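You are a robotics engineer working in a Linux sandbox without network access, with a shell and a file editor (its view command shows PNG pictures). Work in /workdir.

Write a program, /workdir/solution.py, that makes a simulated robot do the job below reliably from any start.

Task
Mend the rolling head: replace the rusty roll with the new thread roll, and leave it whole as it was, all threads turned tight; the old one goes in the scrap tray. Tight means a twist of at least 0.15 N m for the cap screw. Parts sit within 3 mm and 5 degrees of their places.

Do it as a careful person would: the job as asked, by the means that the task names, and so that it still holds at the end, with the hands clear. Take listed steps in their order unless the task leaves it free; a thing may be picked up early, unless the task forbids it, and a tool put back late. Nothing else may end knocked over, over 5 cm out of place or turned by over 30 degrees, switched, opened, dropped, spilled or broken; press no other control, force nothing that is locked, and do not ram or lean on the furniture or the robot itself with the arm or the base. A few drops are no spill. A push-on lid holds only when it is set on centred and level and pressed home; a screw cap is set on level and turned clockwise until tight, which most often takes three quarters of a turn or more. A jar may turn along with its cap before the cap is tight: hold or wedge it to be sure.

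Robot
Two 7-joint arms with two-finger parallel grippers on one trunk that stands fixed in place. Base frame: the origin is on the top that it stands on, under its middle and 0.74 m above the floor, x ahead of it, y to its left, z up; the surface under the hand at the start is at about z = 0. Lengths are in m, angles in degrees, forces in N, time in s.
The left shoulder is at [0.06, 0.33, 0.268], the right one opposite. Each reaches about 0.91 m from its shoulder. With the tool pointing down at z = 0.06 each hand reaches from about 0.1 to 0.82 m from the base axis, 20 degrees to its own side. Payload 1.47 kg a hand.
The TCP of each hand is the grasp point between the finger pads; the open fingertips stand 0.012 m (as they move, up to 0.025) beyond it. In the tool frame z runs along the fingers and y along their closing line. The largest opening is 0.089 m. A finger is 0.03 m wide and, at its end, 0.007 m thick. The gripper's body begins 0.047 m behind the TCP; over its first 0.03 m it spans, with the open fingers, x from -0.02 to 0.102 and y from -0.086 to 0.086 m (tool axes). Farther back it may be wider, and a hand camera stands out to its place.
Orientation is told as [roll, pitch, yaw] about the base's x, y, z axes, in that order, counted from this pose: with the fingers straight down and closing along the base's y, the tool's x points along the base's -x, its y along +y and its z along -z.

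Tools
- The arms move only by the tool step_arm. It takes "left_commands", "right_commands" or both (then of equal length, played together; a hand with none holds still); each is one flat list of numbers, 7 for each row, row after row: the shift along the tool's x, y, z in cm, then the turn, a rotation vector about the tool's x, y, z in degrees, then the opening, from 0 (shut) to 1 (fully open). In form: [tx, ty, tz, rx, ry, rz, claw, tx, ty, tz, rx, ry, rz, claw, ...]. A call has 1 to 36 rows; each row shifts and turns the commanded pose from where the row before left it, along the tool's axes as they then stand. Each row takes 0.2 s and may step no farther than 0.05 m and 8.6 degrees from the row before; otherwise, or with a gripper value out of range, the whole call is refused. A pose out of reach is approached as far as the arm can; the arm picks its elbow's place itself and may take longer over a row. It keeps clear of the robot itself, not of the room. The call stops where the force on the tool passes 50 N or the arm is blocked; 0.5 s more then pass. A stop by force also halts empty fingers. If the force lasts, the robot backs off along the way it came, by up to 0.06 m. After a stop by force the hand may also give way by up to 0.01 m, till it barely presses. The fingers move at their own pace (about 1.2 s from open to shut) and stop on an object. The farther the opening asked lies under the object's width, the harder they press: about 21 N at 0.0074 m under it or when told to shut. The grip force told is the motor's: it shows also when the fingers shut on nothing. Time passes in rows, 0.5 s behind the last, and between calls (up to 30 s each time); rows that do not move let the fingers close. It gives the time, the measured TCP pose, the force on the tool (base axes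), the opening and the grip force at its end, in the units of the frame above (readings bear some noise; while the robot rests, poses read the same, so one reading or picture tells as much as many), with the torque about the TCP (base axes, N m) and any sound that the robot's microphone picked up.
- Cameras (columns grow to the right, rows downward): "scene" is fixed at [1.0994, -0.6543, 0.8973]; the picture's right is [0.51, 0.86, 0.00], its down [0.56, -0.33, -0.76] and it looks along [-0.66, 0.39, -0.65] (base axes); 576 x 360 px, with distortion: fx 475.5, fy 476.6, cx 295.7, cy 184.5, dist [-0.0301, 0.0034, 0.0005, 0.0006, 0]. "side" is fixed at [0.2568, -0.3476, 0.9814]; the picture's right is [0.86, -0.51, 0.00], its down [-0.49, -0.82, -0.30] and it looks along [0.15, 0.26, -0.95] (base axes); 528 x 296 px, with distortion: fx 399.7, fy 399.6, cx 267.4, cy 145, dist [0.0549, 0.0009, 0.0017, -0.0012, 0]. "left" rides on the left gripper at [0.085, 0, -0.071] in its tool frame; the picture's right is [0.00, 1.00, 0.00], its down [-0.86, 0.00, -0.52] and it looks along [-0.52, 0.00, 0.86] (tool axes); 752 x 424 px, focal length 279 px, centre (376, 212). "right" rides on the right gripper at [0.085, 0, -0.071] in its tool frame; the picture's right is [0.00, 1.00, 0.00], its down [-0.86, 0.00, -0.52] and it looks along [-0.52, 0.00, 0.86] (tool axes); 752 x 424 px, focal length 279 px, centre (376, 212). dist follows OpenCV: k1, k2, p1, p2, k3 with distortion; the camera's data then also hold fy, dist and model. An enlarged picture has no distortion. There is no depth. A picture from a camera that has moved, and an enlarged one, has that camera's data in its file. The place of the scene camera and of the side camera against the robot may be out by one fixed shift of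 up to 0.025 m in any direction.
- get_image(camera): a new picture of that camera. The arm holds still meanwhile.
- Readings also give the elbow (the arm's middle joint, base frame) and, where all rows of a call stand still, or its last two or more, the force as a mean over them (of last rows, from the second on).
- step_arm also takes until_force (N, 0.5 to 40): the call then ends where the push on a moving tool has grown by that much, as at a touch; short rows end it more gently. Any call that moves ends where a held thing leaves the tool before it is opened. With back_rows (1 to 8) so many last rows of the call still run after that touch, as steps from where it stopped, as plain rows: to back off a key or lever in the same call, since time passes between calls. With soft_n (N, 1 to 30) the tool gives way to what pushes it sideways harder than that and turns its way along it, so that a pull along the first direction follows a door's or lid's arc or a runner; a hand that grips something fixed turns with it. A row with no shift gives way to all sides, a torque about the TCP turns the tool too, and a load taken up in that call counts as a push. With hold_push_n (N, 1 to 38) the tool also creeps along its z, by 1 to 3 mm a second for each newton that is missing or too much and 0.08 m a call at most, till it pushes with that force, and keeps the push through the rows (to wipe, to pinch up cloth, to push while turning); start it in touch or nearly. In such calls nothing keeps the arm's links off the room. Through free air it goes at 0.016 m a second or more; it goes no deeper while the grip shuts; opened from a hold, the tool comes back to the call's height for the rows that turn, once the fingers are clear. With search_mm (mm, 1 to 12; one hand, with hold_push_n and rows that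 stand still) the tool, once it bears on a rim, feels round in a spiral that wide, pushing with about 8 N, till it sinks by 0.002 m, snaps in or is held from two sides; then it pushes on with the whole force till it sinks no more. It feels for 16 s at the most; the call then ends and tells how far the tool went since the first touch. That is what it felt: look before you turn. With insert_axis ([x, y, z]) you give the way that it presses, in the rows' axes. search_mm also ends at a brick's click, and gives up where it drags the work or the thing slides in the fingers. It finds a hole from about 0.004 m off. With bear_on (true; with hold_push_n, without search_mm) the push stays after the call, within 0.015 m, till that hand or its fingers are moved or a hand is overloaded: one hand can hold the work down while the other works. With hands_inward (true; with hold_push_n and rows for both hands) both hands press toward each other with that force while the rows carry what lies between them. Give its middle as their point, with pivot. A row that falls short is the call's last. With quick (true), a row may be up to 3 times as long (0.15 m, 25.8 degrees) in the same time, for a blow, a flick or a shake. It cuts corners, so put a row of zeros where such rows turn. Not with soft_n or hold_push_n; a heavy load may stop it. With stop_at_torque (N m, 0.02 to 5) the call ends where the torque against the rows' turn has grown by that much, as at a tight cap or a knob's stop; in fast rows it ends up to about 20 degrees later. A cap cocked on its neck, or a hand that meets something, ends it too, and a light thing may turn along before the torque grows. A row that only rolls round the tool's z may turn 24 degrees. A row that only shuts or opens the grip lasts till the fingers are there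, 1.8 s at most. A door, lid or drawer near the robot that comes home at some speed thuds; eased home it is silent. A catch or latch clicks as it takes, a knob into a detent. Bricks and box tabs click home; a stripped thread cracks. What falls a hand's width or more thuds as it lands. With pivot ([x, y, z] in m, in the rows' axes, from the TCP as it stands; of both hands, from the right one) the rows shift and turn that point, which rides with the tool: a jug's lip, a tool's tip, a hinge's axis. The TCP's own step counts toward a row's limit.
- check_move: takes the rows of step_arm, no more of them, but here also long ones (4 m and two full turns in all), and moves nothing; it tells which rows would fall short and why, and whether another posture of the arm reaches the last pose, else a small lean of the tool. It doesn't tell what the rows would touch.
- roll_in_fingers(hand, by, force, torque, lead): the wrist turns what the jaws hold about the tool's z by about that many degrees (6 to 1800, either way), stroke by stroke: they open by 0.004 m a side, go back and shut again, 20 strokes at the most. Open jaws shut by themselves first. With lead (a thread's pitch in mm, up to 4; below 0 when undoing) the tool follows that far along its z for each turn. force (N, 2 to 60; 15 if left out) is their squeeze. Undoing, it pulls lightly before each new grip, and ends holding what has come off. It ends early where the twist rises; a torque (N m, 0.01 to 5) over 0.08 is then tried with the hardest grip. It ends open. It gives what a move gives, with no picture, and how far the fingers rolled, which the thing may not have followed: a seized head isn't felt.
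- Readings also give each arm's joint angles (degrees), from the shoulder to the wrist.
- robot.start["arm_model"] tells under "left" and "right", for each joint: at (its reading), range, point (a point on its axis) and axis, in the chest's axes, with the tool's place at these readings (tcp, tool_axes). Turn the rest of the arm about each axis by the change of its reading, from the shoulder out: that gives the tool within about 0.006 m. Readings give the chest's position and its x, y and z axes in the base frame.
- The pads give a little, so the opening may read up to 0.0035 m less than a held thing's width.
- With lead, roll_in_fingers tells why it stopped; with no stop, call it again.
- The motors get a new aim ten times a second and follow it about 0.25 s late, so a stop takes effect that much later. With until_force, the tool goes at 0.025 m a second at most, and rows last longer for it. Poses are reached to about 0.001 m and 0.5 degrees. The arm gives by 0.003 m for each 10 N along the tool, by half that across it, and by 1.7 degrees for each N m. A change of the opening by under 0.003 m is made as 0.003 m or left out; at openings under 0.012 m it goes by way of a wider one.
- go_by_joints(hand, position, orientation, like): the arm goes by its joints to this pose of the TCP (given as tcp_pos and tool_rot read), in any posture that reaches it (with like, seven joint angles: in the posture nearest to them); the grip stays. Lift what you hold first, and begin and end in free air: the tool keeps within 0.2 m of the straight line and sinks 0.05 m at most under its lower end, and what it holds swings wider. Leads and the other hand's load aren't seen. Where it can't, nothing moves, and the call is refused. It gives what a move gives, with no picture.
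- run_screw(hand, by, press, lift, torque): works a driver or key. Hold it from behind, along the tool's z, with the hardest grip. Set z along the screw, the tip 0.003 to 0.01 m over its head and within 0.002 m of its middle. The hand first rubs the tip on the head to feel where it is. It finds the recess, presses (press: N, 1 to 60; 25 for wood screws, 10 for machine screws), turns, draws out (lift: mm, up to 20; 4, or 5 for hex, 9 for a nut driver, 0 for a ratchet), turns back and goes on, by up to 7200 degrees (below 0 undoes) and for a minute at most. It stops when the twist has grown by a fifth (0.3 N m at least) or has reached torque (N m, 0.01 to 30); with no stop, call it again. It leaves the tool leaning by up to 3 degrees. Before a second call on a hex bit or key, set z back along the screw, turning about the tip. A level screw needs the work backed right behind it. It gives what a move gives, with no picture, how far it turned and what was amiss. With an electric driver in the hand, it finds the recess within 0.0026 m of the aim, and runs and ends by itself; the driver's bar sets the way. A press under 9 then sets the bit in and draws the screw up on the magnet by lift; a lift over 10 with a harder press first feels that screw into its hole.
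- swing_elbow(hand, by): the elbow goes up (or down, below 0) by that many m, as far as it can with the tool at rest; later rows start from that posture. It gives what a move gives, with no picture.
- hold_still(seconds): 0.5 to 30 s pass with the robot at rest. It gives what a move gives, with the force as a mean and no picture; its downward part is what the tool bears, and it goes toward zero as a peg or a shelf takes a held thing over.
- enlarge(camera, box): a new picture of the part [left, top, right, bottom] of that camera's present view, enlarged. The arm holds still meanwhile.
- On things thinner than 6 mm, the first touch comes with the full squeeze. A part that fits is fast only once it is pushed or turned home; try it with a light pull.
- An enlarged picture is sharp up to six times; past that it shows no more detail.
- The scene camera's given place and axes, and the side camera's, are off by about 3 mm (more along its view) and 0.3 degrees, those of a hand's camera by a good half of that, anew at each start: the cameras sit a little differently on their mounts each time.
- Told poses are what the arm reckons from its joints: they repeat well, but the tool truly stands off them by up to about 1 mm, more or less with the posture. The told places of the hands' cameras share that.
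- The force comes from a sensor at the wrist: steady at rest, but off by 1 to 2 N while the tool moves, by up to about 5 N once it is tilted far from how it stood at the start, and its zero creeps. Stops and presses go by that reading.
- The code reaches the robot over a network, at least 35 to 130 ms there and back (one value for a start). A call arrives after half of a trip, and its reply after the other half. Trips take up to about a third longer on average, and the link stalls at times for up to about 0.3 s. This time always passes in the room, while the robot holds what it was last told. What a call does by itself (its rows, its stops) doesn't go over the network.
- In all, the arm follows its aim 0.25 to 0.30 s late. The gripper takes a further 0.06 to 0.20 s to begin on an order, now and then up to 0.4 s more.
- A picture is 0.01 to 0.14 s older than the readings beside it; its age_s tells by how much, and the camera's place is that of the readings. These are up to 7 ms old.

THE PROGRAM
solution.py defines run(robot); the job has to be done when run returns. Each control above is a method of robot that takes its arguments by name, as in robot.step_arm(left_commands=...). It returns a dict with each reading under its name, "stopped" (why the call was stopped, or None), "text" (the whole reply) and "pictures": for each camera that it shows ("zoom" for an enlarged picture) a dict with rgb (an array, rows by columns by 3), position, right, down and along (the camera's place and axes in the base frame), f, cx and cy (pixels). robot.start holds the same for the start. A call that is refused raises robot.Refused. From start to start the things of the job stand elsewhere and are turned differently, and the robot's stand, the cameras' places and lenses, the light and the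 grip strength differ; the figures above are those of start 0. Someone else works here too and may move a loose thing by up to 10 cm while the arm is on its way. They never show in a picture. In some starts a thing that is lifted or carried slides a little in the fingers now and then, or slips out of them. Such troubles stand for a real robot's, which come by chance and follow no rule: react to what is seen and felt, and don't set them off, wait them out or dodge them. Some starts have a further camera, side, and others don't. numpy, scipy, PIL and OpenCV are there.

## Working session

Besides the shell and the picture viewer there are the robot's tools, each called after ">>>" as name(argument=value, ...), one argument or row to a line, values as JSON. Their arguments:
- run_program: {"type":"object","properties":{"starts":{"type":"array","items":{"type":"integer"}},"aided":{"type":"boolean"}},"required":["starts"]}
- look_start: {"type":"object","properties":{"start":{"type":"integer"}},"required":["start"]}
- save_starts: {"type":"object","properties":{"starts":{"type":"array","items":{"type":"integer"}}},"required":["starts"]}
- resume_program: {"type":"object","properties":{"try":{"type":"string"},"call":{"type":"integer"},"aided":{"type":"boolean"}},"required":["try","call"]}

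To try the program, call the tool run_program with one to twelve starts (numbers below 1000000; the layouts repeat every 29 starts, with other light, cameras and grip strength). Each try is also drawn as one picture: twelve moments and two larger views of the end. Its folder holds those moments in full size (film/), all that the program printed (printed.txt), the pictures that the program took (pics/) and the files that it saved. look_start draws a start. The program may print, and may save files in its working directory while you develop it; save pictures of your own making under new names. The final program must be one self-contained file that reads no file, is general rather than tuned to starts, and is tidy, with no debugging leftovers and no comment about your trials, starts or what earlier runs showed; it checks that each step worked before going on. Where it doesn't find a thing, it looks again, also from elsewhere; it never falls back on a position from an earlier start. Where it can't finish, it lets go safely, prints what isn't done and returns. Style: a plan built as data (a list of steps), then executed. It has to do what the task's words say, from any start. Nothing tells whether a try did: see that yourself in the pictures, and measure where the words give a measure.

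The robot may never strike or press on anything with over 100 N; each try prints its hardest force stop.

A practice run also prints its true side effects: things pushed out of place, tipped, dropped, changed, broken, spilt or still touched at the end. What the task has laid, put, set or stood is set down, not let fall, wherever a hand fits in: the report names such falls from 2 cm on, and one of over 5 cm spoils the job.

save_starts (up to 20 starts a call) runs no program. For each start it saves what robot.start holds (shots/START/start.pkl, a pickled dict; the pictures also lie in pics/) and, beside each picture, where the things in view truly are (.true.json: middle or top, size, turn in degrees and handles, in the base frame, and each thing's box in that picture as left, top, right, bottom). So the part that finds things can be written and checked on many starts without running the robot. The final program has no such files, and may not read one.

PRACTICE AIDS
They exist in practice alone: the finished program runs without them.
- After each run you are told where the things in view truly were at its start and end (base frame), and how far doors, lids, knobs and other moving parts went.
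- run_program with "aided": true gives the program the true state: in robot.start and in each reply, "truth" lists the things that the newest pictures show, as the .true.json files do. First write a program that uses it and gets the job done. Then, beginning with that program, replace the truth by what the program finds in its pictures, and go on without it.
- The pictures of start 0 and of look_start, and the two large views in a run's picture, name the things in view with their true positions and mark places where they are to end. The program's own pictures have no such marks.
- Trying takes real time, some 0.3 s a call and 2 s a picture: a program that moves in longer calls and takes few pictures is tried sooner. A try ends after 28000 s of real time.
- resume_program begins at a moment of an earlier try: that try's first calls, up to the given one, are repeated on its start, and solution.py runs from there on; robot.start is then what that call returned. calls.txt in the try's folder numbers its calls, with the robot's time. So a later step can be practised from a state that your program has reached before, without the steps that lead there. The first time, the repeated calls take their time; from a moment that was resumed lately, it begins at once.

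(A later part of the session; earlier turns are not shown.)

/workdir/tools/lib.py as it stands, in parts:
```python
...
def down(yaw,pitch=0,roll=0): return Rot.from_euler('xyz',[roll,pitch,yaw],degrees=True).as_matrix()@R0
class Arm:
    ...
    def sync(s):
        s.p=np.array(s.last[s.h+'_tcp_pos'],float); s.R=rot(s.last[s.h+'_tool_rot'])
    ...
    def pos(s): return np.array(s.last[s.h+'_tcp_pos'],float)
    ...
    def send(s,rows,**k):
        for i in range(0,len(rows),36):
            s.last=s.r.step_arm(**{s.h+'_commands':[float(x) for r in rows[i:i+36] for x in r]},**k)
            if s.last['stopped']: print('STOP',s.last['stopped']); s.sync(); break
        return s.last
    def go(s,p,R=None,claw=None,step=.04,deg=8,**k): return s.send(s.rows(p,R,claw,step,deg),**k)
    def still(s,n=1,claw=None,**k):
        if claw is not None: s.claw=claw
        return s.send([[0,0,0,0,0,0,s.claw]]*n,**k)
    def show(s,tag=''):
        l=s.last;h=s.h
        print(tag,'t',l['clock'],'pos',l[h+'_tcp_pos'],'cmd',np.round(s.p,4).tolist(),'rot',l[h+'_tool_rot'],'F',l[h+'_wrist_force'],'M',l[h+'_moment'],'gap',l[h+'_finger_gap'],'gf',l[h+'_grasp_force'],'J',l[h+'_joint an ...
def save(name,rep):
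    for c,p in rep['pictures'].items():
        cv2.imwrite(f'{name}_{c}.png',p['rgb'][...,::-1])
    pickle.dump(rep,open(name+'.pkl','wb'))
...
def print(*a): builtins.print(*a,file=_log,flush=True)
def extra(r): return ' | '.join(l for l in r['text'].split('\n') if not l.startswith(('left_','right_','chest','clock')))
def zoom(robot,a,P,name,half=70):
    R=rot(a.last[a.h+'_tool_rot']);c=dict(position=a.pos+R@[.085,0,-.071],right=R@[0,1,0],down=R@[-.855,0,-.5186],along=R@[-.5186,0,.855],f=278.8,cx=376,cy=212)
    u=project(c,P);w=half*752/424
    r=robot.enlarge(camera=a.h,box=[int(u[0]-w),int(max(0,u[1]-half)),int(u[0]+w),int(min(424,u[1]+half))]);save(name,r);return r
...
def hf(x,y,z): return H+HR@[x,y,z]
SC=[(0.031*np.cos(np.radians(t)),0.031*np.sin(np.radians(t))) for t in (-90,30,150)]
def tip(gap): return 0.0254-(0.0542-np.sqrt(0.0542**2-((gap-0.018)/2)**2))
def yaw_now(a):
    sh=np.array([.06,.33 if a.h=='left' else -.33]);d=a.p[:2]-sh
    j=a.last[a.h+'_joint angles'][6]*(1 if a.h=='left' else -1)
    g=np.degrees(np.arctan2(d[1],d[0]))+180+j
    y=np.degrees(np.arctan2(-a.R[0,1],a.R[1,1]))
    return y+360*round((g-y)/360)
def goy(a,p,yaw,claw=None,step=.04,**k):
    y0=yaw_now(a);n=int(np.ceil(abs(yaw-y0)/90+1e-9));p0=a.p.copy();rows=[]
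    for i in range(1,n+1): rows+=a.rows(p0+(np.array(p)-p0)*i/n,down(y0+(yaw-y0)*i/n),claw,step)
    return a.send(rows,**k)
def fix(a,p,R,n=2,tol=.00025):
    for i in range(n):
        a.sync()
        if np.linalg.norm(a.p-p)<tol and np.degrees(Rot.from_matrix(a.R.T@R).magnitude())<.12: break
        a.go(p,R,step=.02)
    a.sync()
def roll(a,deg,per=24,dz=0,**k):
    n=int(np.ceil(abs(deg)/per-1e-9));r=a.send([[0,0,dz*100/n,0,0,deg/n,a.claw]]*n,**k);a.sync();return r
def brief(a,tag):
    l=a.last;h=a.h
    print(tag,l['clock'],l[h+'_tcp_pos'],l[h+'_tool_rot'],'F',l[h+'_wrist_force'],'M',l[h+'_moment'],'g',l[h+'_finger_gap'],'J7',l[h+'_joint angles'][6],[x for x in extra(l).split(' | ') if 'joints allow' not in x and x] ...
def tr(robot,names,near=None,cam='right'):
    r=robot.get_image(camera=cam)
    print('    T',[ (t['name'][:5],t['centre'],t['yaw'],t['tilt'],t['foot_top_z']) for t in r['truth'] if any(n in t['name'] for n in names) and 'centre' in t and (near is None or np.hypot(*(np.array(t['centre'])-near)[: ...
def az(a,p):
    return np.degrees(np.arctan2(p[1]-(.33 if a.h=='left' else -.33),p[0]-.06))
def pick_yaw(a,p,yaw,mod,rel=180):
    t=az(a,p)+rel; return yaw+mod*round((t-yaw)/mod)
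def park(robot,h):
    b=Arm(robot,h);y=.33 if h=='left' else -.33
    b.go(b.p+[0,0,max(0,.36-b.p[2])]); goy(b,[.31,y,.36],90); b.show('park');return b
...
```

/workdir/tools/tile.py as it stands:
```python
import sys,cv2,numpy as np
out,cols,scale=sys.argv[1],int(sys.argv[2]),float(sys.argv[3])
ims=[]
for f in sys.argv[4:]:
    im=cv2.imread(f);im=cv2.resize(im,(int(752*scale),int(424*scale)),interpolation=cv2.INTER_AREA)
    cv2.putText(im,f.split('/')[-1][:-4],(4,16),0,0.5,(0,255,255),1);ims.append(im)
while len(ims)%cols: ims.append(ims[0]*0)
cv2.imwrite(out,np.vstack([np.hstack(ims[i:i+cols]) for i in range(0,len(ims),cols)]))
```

```bash
cd /workdir; for d in $(ls -d runs/013*); do echo $d; grep -v '^park' $d/log.txt | cut -c1-420 | sed 's/ cmd \[[^]]*\]//; s/ F \[.*gap/ gap/'; done
```

```text
runs/013_start11
left key r=0.412 116 every row is in reach ['every row is in reach']
left head r=0.342 176 every row is in reach 
left new r=0.201 180 left hand would fall short: row 1, 2, 3, 4, 5 (row 1: the arm would meet the robot's body; short by 0.014 m and 50.0 degrees; another posture of the arm reaches the last pose) 
right key r=0.301 161 every row is in reach 
right head r=0.507 256 every row is in reach 
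right new r=0.717 180 right hand would fall short: row 1, 2, 3, 4, 5 (row 1: the arm would meet the robot's body; short by 0.008 m and 7.0 degrees; another posture of the arm reaches the last pose) 
key t 25.1 pos [0.1939, -0.0595, 0.1028] rot [0.0, 0.0, 44.6] gap 0.0448 gf 0.0 J [43.9, 0.6, 27.2, 139.1, -0.4, 40.4, -64.0]
up t 28.4 pos [0.1946, -0.0601, 0.2133] rot [-0.2, 0.1, 44.5] gap 0.0176 gf 27.7 J [43.9, -11.1, 25.8, 130.2, 5.5, 59.7, -69.0]
t 32.9 (102, 0) 0.0176 28.3
t 41.3 (100, 0) 0.0176 27.5
t 54.9 (102, 0) 0.0176 28.1
t 57.7 (104, 0) 0.018 27.9
end t 98.3 pos [0.3182, 0.1065, 0.2127] rot [-0.2, 0.1, 19.4] gap 0.0176 gf 28.0 J [38.4, -24.3, 2.2, 143.1, 1.2, 61.1, -120.8]
runs/013_start14
left key r=0.702 188 left hand would fall short: row 4 (row 4: the arm is stretched; short by 0.024 m and 2.0 degrees; another posture of the arm reaches the last pose) ['left hand would fall short']
left head r=0.507 104 every row is in reach 
left new r=0.548 180 left hand would fall short: row 4, 5 (row 4: the arm would meet the other arm; short by 0.075 m and 7.0 degrees; no clear posture reaches the last pose from here; it does with the tool turned by [-15.0, -2.0, 0.0] degrees about the base axes) 
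right key r=0.436 122 every row is in reach 
right head r=0.342 184 every row is in reach 
right new r=0.148 180 right hand would fall short: row 1, 4, 5 (row 1: the arm would meet the robot's body; short by 0.012 m and 21.0 degrees; another posture of the arm reaches the last pose) 
key t 15.4 pos [0.4839, -0.2301, 0.1032] rot [0.2, -0.1, 135.0] gap 0.0448 gf 0.0 J [-22.0, 5.6, 35.4, 133.9, -4.9, 41.8, 61.9]
up t 18.6 pos [0.4846, -0.23, 0.2132] rot [0.2, -0.1, 135.0] gap 0.018 gf 27.8 J [-21.9, -6.3, 34.1, 125.1, 4.1, 60.3, 55.0]
t 23.0 (121, 9) 0.018 27.9
end t 88.1 pos [0.3186, -0.1059, 0.2123] rot [0.2, 0.1, 101.3] gap 0.018 gf 28.1 J [-11.7, -35.4, 46.1, 141.4, 26.8, 67.5, 96.3]
runs/013_start2
left key r=0.412 116 every row is in reach ['every row is in reach']
left head r=0.342 176 every row is in reach 
left new r=0.157 180 left hand would fall short: row 1, 2, 3, 4, 5 (row 1: the arm would meet the robot's body; short by 0.009 m and 28.0 degrees; another posture of the arm reaches the last pose) 
right key r=0.301 161 every row is in reach 
right head r=0.507 256 every row is in reach 
right new r=0.675 180 right hand would fall short: row 1, 2, 3, 4, 5 (row 1: the arm would meet the robot's body; short by 0.006 m and 6.0 degrees; no clear posture reaches the last pose from here; it does with the tool turned by [3.0, 15.0, 0.0] degrees about the base axes) 
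key t 25.4 pos [0.1945, -0.0601, 0.103] rot [0.0, 0.4, 44.6] gap 0.0444 gf 0.1 J [49.7, 0.6, 21.1, 139.1, 0.3, 40.1, -64.8]
up t 28.7 pos [0.1932, -0.0598, 0.2126] rot [0.0, 0.4, 44.6] gap 0.0177 gf 27.0 J [49.5, -10.8, 20.4, 130.4, 4.8, 59.6, -68.2]
t 33.3 (99, 0) 0.0177 27.3
t 52.8 (105, 1) 0.018 27.0
end t 99.6 pos [0.3182, 0.1054, 0.2129] rot [-0.1, -0.1, 19.2] gap 0.018 gf 27.4 J [44.8, -24.2, -3.5, 143.0, -1.6, 61.0, -118.4]
runs/013_start4
left key r=0.465 127 left hand would fall short: row 4, 5 (row 4: the arm would meet the other arm; short by 0.026 m and 2.0 degrees; another posture of the arm reaches the last pose) ['left hand would fall short']
left head r=0.349 193 every row is in reach 
left new r=0.300 180 every row is in reach 
right key r=0.209 153 every row is in reach 
right head r=0.410 252 every row is in reach 
right new r=0.586 180 right hand would fall short: row 2, 3, 4, 5 (row 2: the arm would meet the robot's body; short by 0.135 m and 20.0 degrees; another posture of the arm reaches the last pose) 
key t 19.0 pos [0.1406, -0.1016, 0.2337] rot [0.0, 0.2, 41.9] gap 0.0448 gf 0.1 J [70.6, -6.1, 8.4, 122.7, 1.2, 63.2, -59.6]
up t 21.6 pos [0.1406, -0.1016, 0.2337] rot [0.0, 0.2, 41.9] gap 0.0 gf 22.4 J [70.6, -6.1, 8.4, 122.7, 1.2, 63.2, -59.6]
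t 26.4 (229, 0) 0.0 22.8
end t 26.4 pos [0.2639, 0.0644, 0.2333] rot [-0.1, 0.0, -117.5] gap 0.0 gf 22.8 J [21.2, -30.2, 27.3, 141.0, 14.5, 67.2, 102.0]
runs/013_start7
left key r=0.802 187 left hand would fall short: row 4, 5 (row 4: the arm is stretched; short by 0.136 m and 8.0 degrees; no clear posture reaches the last pose from here) ['left hand would fall short']
left head r=0.604 102 every row is in reach 
left new r=0.570 180 every row is in reach 
right key r=0.496 132 every row is in reach 
right head r=0.363 200 every row is in reach 
right new r=0.153 180 right hand would fall short: row 5 (row 5: joint 2, 4 at its end (1 is at the shoulder); short by 0.053 m and 0.0 degrees; another posture of the arm reaches the last pose) 
key t 19.1 pos [0.5551, -0.3011, 0.1033] rot [-0.2, 0.4, 135.4] gap 0.0445 gf 0.1 J [45.4, 19.4, -43.9, 120.8, 18.4, 46.1, 34.8]
up t 22.4 pos [0.5544, -0.3015, 0.2127] rot [-0.3, 0.1, 135.3] gap 0.0177 gf 20.8 J [48.6, 7.9, -47.4, 113.0, 6.7, 61.5, 43.1]
t 27.2 (100, 1) 0.0177 21.0
end t 96.3 pos [0.3896, -0.1776, 0.2118] rot [0.0, -0.3, 84.9] gap 0.0177 gf 20.9 J [54.1, -22.2, -27.0, 139.3, -11.0, 61.0, 129.2]
runs/013_start9
left key r=0.706 166 left hand would fall short: row 4, 5 (row 4: the arm would meet the other arm; short by 0.131 m and 0.0 degrees; another posture of the arm reaches the last pose) ['left hand would fall short']
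left head r=0.500 254 every row is in reach 
left new r=0.459 180 left hand would fall short: row 4, 5 (row 4: the arm would meet the other arm; short by 0.072 m and 13.0 degrees; another posture of the arm reaches the last pose) 
right key r=0.172 98 every row is in reach 
right head r=0.228 128 every row is in reach 
right new r=0.203 180 right hand would fall short: row 1, 2, 3, 4, 5 (row 1: the arm would meet the robot's body; short by 0.033 m and 42.0 degrees; another posture of the arm reaches the last pose) 
key t 13.9 pos [0.2301, -0.3552, 0.1082] rot [0.0, 0.1, 90.2] gap 0.0439 gf 0.0 J [-24.9, -68.7, 23.7, 181.1, 23.8, 67.7, 64.5]
up t 17.1 pos [0.2295, -0.3554, 0.2142] rot [-0.1, 0.1, 90.1] gap 0.018 gf 27.2 J [-30.6, -71.4, 15.8, 164.8, 15.0, 86.1, 63.4]
t 21.5 (109, 0) 0.018 26.8
t 32.1 (115, 0) 0.018 26.8
t 42.7 (121, 0) 0.018 26.9
t 45.4 (127, 0) 0.018 27.1
t 53.7 (132, 34) 0.0184 26.8
t 56.6 (135, 30) 0.018 27.4
t 59.4 (135, 32) 0.018 27.2
end t 85.1 pos [0.2003, -0.1488, 0.2129] rot [-0.1, 0.0, 111.9] gap 0.018 gf 26.8 J [-8.2, -74.5, 42.4, 155.7, 40.6, 92.8, 76.1]
```

```bash
cd /workdir; cat > tools/e12.py <<'E'
def run(robot):
    park(robot,'left')
    a=Arm(robot,'right');S=hf(*SC[0],0)
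    # finger shape: look at it from the other cameras
    Y=225;OFF=.0095
    def pose(y,z): R=down(y);return np.array([S[0],S[1],z])-R[:,0]*OFF,R
    z=.0862+tip(.013)
    p,R=pose(Y,z)
    goy(a,p+[0,0,.04],Y,claw=.0175/.0889);a.sync();fix(a,p+[0,0,.015],R);a.go(p,R,step=.004);brief(a,'down')
    zoom(robot,a,S+[0,0,.09],'f0',100)
    def turn(deg,per=8.5,**k):
        n=int(np.ceil(abs(deg)/per));r=a.send([[0,0,0,0,0,deg/n,a.claw]]*n,pivot=[OFF,0,0],**k);a.sync();return r
    for s in (1,-1):
        for i in range(7):
            turn(17*s);brief(a,'free %d'%(17*s*(i+1)))
            if np.linalg.norm(a.last['right_wrist_force'])>5: break
        turn(-17*s*(i+1))
    a.still(1,claw=0);brief(a,'shut')
    for i in range(12): turn(3);print('  t',a.last['right_tool_rot'][2],a.last['right_moment'],a.last['right_wrist_force'])
    tr(robot,['screw'],S)
    turn(-70);brief(a,'undone');tr(robot,['screw'],S)
    for per,k in ((24,{}),(24,dict(quick=True))):
        try: turn(48,per,**k);brief(a,'fast');turn(-48,per,**k);brief(a,'fast')
        except robot.Refused as e: print('refused',e)
    zoom(robot,a,S+[0,0,.09],'f1',100)
    a.still(1,claw=.0175/.0889);brief(a,'open')
    a.go(a.p+[0,0,.08]);a.still(1,claw=.2)
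    r=robot.enlarge(camera='scene',box=[250,120,370,200]);save('f2',r)
E
cat tools/lib.py tools/e12.py > solution.py
```

```text
(no output)
```

>>> run_program(
  starts=[0],
  aided=true,
)

```text
start 0: the program ran to its end; ended at 50 s after 43 calls; force stops 0; side effects: none; picture: runs/014_start0/film.png
truly, at the start (base frame, m): thread roll middle [0.233, -0.257, 0.013], turned 141.0 degrees; bronze thrust washer middle [0.367, -0.199, 0.073], turned -45.0 degrees; thread roll middle [0.419, -0.185, 0.057], turned -45.0 degrees; bronze thrust washer middle [0.419, -0.185, 0.073], turned -45.0 degrees; thread roll middle [0.381, -0.147, 0.057], turned -45.0 degrees; bronze thrust washer middle [0.381, -0.147, 0.073], turned -45.0 degrees; front plate middle [0.383, -0.182, 0.089], turned -45.0 degrees; cap screw middle [0.367, -0.199, 0.082], turned -45.0 degrees; cap screw middle [0.419, -0.185, 0.082], turned -45.0 degrees; cap screw middle [0.381, -0.147, 0.082], turned -45.0 degrees; rusty roll middle [0.367, -0.199, 0.057], turned -45.0 degrees; scrap tray top [0.226, -0.005, 0.004], turned -47.0 degrees; leaflet middle [0.615, -0.003, 0.133], turned -54.0 degrees; tee handled hex key middle [0.555, -0.301, 0.058], turned -45.0 degrees; scrap tray middle [0.226, -0.005, 0.015], turned -47.0 degrees
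truly, at the end (base frame, m): thread roll middle [0.233, -0.257, 0.013], turned 141.0 degrees; thread roll middle [0.419, -0.185, 0.057], turned -45.0 degrees; bronze thrust washer middle [0.419, -0.185, 0.073], turned -45.0 degrees; thread roll middle [0.381, -0.147, 0.057], turned -45.0 degrees; bronze thrust washer middle [0.381, -0.147, 0.073], turned -45.0 degrees; front plate middle [0.383, -0.182, 0.089], turned -45.0 degrees; cap screw middle [0.367, -0.199, 0.082], turned -12.0 degrees; cap screw middle [0.419, -0.185, 0.082], turned -45.0 degrees; cap screw middle [0.381, -0.147, 0.082], turned -45.0 degrees; rusty roll middle [0.367, -0.199, 0.057], turned -45.0 degrees; scrap tray top [0.226, -0.005, 0.004], turned -47.0 degrees; tee handled hex key middle [0.555, -0.301, 0.058], turned -45.0 degrees; scrap tray middle [0.226, -0.005, 0.015], turned -47.0 degrees; leaflet middle [0.615, -0.003, 0.133], turned -54.0 degrees
```

```bash
cd /workdir; for d in $(ls -d runs/* | tail -1); do echo $d; grep -v '^park' $d/log.txt | cut -c1-220 ; done; python3 tools/tile.py view/t.png 2 .8 $d/f[02]_zoom.png
```

```text
runs/014_start0
down 14.5 [0.3597, -0.2061, 0.1109] [0.1, 0.1, -135.2] F [-0.1, 0.1, 0.1] M [-0.02, -0.02, 0.0] g 0.0172 J7 -30.4 
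free 17 15.6 [0.3587, -0.2039, 0.1111] [-0.4, 0.0, -152.2] F [-0.2, 0.1, 0.0] M [-0.01, -0.04, 0.0] g 0.0172 J7 -14.6 
free 34 16.7 [0.3571, -0.2014, 0.1111] [-0.4, 0.1, -169.3] F [-0.1, 0.2, 0.1] M [-0.03, -0.01, 0.0] g 0.0172 J7 1.8 
free 51 17.7 [0.3576, -0.1984, 0.1108] [-0.5, 0.0, 173.9] F [0.0, 0.0, 0.2] M [0.01, 0.01, 0.0] g 0.0172 J7 18.0 
free 68 18.7 [0.3582, -0.1959, 0.1109] [-0.1, -0.2, 156.8] F [0.0, 0.0, 0.2] M [0.0, -0.01, 0.0] g 0.0172 J7 34.8 
free 85 19.7 [0.3569, -0.1924, 0.1102] [0.1, -0.4, 140.5] F [-7.6, 2.5, 1.4] M [0.07, -0.05, 0.19] g 0.0164 J7 49.5 
free -17 23.4 [0.3627, -0.2076, 0.1114] [-0.1, 0.0, -117.9] F [-0.2, -0.1, 0.2] M [0.01, -0.04, -0.01] g 0.0172 J7 -46.7 
free -34 24.4 [0.3647, -0.2086, 0.1114] [-0.1, 0.0, -100.9] F [-0.3, 0.0, 0.1] M [0.01, -0.05, -0.01] g 0.0172 J7 -62.7 
free -51 25.4 [0.368, -0.2085, 0.1104] [0.1, 0.2, -84.1] F [-0.2, 0.3, 0.0] M [-0.06, -0.02, 0.0] g 0.0172 J7 -78.9 
free -68 26.4 [0.3709, -0.2083, 0.1106] [0.0, 0.2, -66.8] F [-0.2, -0.2, 0.3] M [0.03, -0.03, 0.01] g 0.0172 J7 -95.3 
free -85 27.4 [0.3744, -0.2095, 0.1109] [0.0, 0.1, -50.3] F [2.1, -7.7, 0.3] M [-0.07, -0.05, -0.14] g 0.0164 J7 -111.2 
shut 31.3 [0.3601, -0.2057, 0.1118] [-0.1, 0.3, -134.9] F [-1.8, 1.6, 1.3] M [0.06, 0.0, 0.04] g 0.0117 J7 -30.9 
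  t -138.1 [0.04, 0.04, 0.09] [-2.3, 0.6, 3.0]
  t -141.0 [0.03, 0.04, 0.14] [-1.9, 0.9, 2.9]
  t -143.8 [0.0, 0.01, 0.14] [-2.5, 1.8, 2.7]
  t -146.9 [0.06, 0.02, 0.18] [-2.3, 1.6, 2.4]
  t -149.6 [0.04, 0.01, 0.17] [-1.5, 1.4, 1.8]
  t -152.7 [0.01, -0.05, 0.15] [-0.5, 3.2, 1.2]
  t -155.9 [0.04, 0.01, 0.17] [-1.3, 1.5, 3.1]
  t -158.7 [0.03, -0.02, 0.14] [-1.5, 1.9, 2.8]
  t -161.8 [0.04, 0.0, 0.11] [-2.1, 2.1, 3.0]
  t -164.8 [0.03, -0.01, 0.14] [-1.7, 2.0, 2.8]
  t -167.8 [0.06, 0.0, 0.12] [-1.3, 1.7, 2.9]
  t -170.7 [0.02, -0.03, 0.08] [-1.4, 1.8, 3.2]
    T [('cap s', [0.367, -0.199, 0.082], -56.0, 0, [0.071, 0.092])]
undone 43.6 [0.3652, -0.2086, 0.1121] [0.0, 0.5, -101.3] F [-0.3, 1.7, 2.6] M [0.05, -0.04, 0.02] g 0.0117 J7 -62.9 
    T [('cap s', [0.367, -0.199, 0.082], -13.0, 0, [0.071, 0.092])]
refused row 1 steps farther than a row can; nothing moved
fast 44.8 [0.3586, -0.204, 0.1121] [-0.4, 0.2, -148.8] F [-1.3, 0.8, 3.9] M [0.05, -0.08, 0.21] g 0.0117 J7 -18.1 
fast 46.0 [0.3652, -0.2087, 0.1123] [-0.1, 0.3, -101.6] F [-0.7, 0.8, 3.1] M [-0.04, -0.03, -0.01] g 0.0117 J7 -62.7 
open 47.6 [0.365, -0.2086, 0.1113] [-0.1, 0.3, -100.9] F [-0.3, 0.1, 0.1] M [-0.01, -0.04, 0.01] g 0.0179 J7 -63.4 
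```

View /workdir/view/t.png

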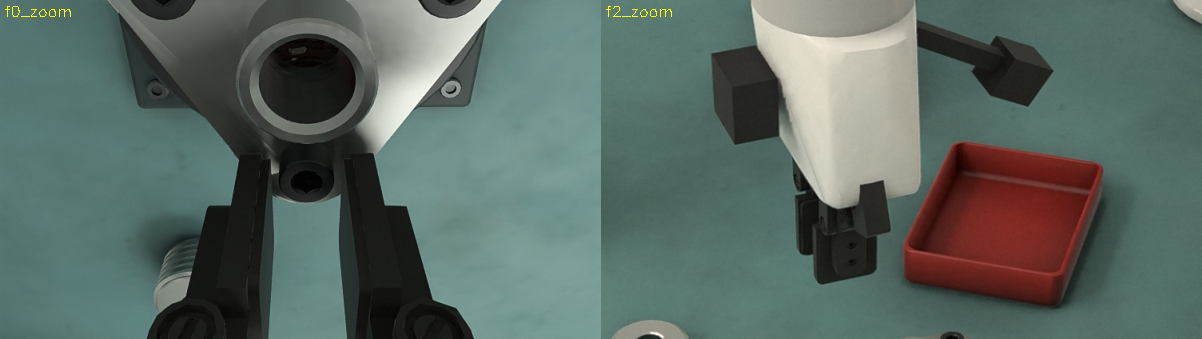

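```bash
cd /workdir
mkdir -p src; cat > src/a_head.py <<'E'
"""Mend the rolling head: swap its rusty thread roll for the new one.

The cap screws are spun out with the fingers and ride in the front plate while it
is lifted off.  Plate and washer wait on the table, the rusty roll goes into the
scrap tray, the new roll, the washer and the plate go back on, and the screws are
spun in and tightened with the hex key.  Everything is found with the hand cameras.
Lengths are in m, angles in degrees, forces in N.
"""
import cv2
import numpy as np
from scipy import ndimage
from scipy.optimize import least_squares
from scipy.spatial.transform import Rotation

# The robot.
SHOULDERS = {"left": np.array([0.06, 0.33]), "right": np.array([0.06, -0.33])}
FULL_GAP = 0.0889
TOOL_DOWN = np.diag([-1.0, 1.0, -1.0])
UP = np.array([0.0, 0.0, 1.0])


class Trouble(Exception):
    """A step did not work out."""


def unit(angle):
    return np.array([np.cos(np.radians(angle)), np.sin(np.radians(angle))])


def bearing(v):
    return float(np.degrees(np.arctan2(v[1], v[0])))


def wrap(angle, period=360.0):
    return (angle + period / 2) % period - period / 2


def at(xy, z):
    return np.array([xy[0], xy[1], z], float)


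def turn(axes, angles):
    return Rotation.from_euler(axes, angles, degrees=True).as_matrix()


def pointing_down(yaw, pitch=0.0):
    """Tool axes for fingers down at this yaw, then pitched about their closing line."""
    return turn("z", yaw) @ TOOL_DOWN @ turn("y", pitch)


def angle_between(a, b):
    return float(np.degrees(Rotation.from_matrix(a.T @ b).magnitude()))


def fingertip(gap):
    """How far the fingertips stand beyond the TCP; the fingers swing on links."""
    return 0.0254 - 0.0542 + float(np.sqrt(0.0542 ** 2 - ((gap - 0.018) / 2) ** 2))
E
cat > tools/e13.py <<'E'
def things(r): return [t for t in r['truth'] if 'centre' in t]
def polar(a,p,rel,claw=None):
    sh=np.array([.06,.33 if a.h=='left' else -.33]);a.sync()
    d0=a.p[:2]-sh;d1=np.array(p[:2])-sh
    q0=np.array([np.hypot(*d0),az(a,a.p),a.p[2],yaw_now(a)-az(a,a.p)]);q1=np.array([np.hypot(*d1),az(a,p),p[2],rel])
    rows=[];dq=q1-q0
    n=int(np.ceil(max(np.sqrt(dq[0]**2+dq[2]**2+(np.radians(dq[1])*max(q0[0],q1[0]))**2)/.04,abs(dq[1]+dq[3])/8,1)))
    for i in range(1,n+1):
        q=q0+dq*i/n
        rows+=a.rows([*(sh+q[0]*np.array([np.cos(np.radians(q[1])),np.sin(np.radians(q[1]))])),q[2]],down(q[1]+q[3]),claw,.049,8.5)
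    a.send(rows);e=np.linalg.norm(a.pos-p)
    if e>.003: print('SHORT',a.h,np.round(p,3),rel,round(e,3),extra(a.last)[:300])
    a.sync()
def pic(robot,a,name):
    r=robot.get_image(camera=a.h);r['reading']={k:v for k,v in a.last.items() if k!='pictures'};save(name,r);return r
def zm(robot,a,P,name,half):
    r=zoom(robot,a,P,name,half);r['reading']={k:v for k,v in a.last.items() if k!='pictures'};save(name,r);return r
def run(robot):
    T=things(robot.start)
    g=lambda n,z=None:[t for t in T if t['name']==n and (z is None or abs(t['centre'][2]-z)<.01)]
    K=np.array(g('tee handled hex key')[0]['centre']);ky=g('tee handled hex key')[0]['yaw']
    Hc=np.mean([t['centre'] for t in g('cap screw')],0)
    main='right' if Hc[1]<-.05 else 'left'; other='left' if main=='right' else 'right'
    A={h:Arm(robot,h) for h in ('left','right')};sg={'left':1,'right':-1}
    def prk(h): 
        a=A[h];polar(a,[a.p[0],a.p[1],max(a.p[2],.38)],yaw_now(a)-az(a,a.p));polar(a,[.29,.33*sg[h],.55],45 if h=='right' else 315 if yaw_now(a)-az(a,a.p)>180 else 45); a.show('park')
    prk(main)
    for h in (other,main):
        a=A[h];P=[.372,.15*sg[h],.38]
        polar(a,P,45)
        for i,rel in enumerate((45,135,225,315)):
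            if i: roll(a,-90)
            r=pic(robot,a,'s%s%d'%(h[0],i));T+=things(r)
        if h==other: prk(h)
    a=A[main]
    polar(a,[Hc[0],Hc[1],.25],300);polar(a,[Hc[0],Hc[1],.15],300)
    for i in range(4):
        if i: roll(a,80)
        a.still(1);zm(robot,a,[Hc[0],Hc[1],.095],'h%d'%i,85); a.show('head')
    K[2]=.103;y=pick_yaw(a,K,ky,180)
    polar(a,[Hc[0],Hc[1],.2],90);polar(a,K+[0,0,.08],y-az(a,K),claw=.5);pic(robot,a,'k0');zm(robot,a,K-[0,0,.03],'k1',110)
    a.go(K+[0,0,.01],step=.02); fix(a,K,down(y)); a.show('key')
    a.still(1,claw=0); pic(robot,a,'k2'); a.go(K+[0,0,.11],step=.02); a.sync()
    for i in range(10):
        r=pic(robot,a,'kk%d'%i);zm(robot,a,a.pos-[0,0,.06],'kz%d'%i,110)
        k=[t for t in things(r) if 'key' in t['name']]
        if not k: print('no key seen',r.get('clock'));break
        k=k[0];o=(round(1000*(a.pos[2]-k['foot_top_z'][0])),k['tilt'])
        print('key t',a.last['clock'],o,a.last[main+'_finger_gap'],a.last[main+'_grasp_force'],a.last['stopped'] or '')
        if o[0]>140: break
        P=Hc+[0,0,.14] if i%2==0 else K+[0,0,.12]
        polar(a,P,y-az(a,K)); 
E
cat tools/lib.py tools/e13.py > solution.py
```

```text
(no output)
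```

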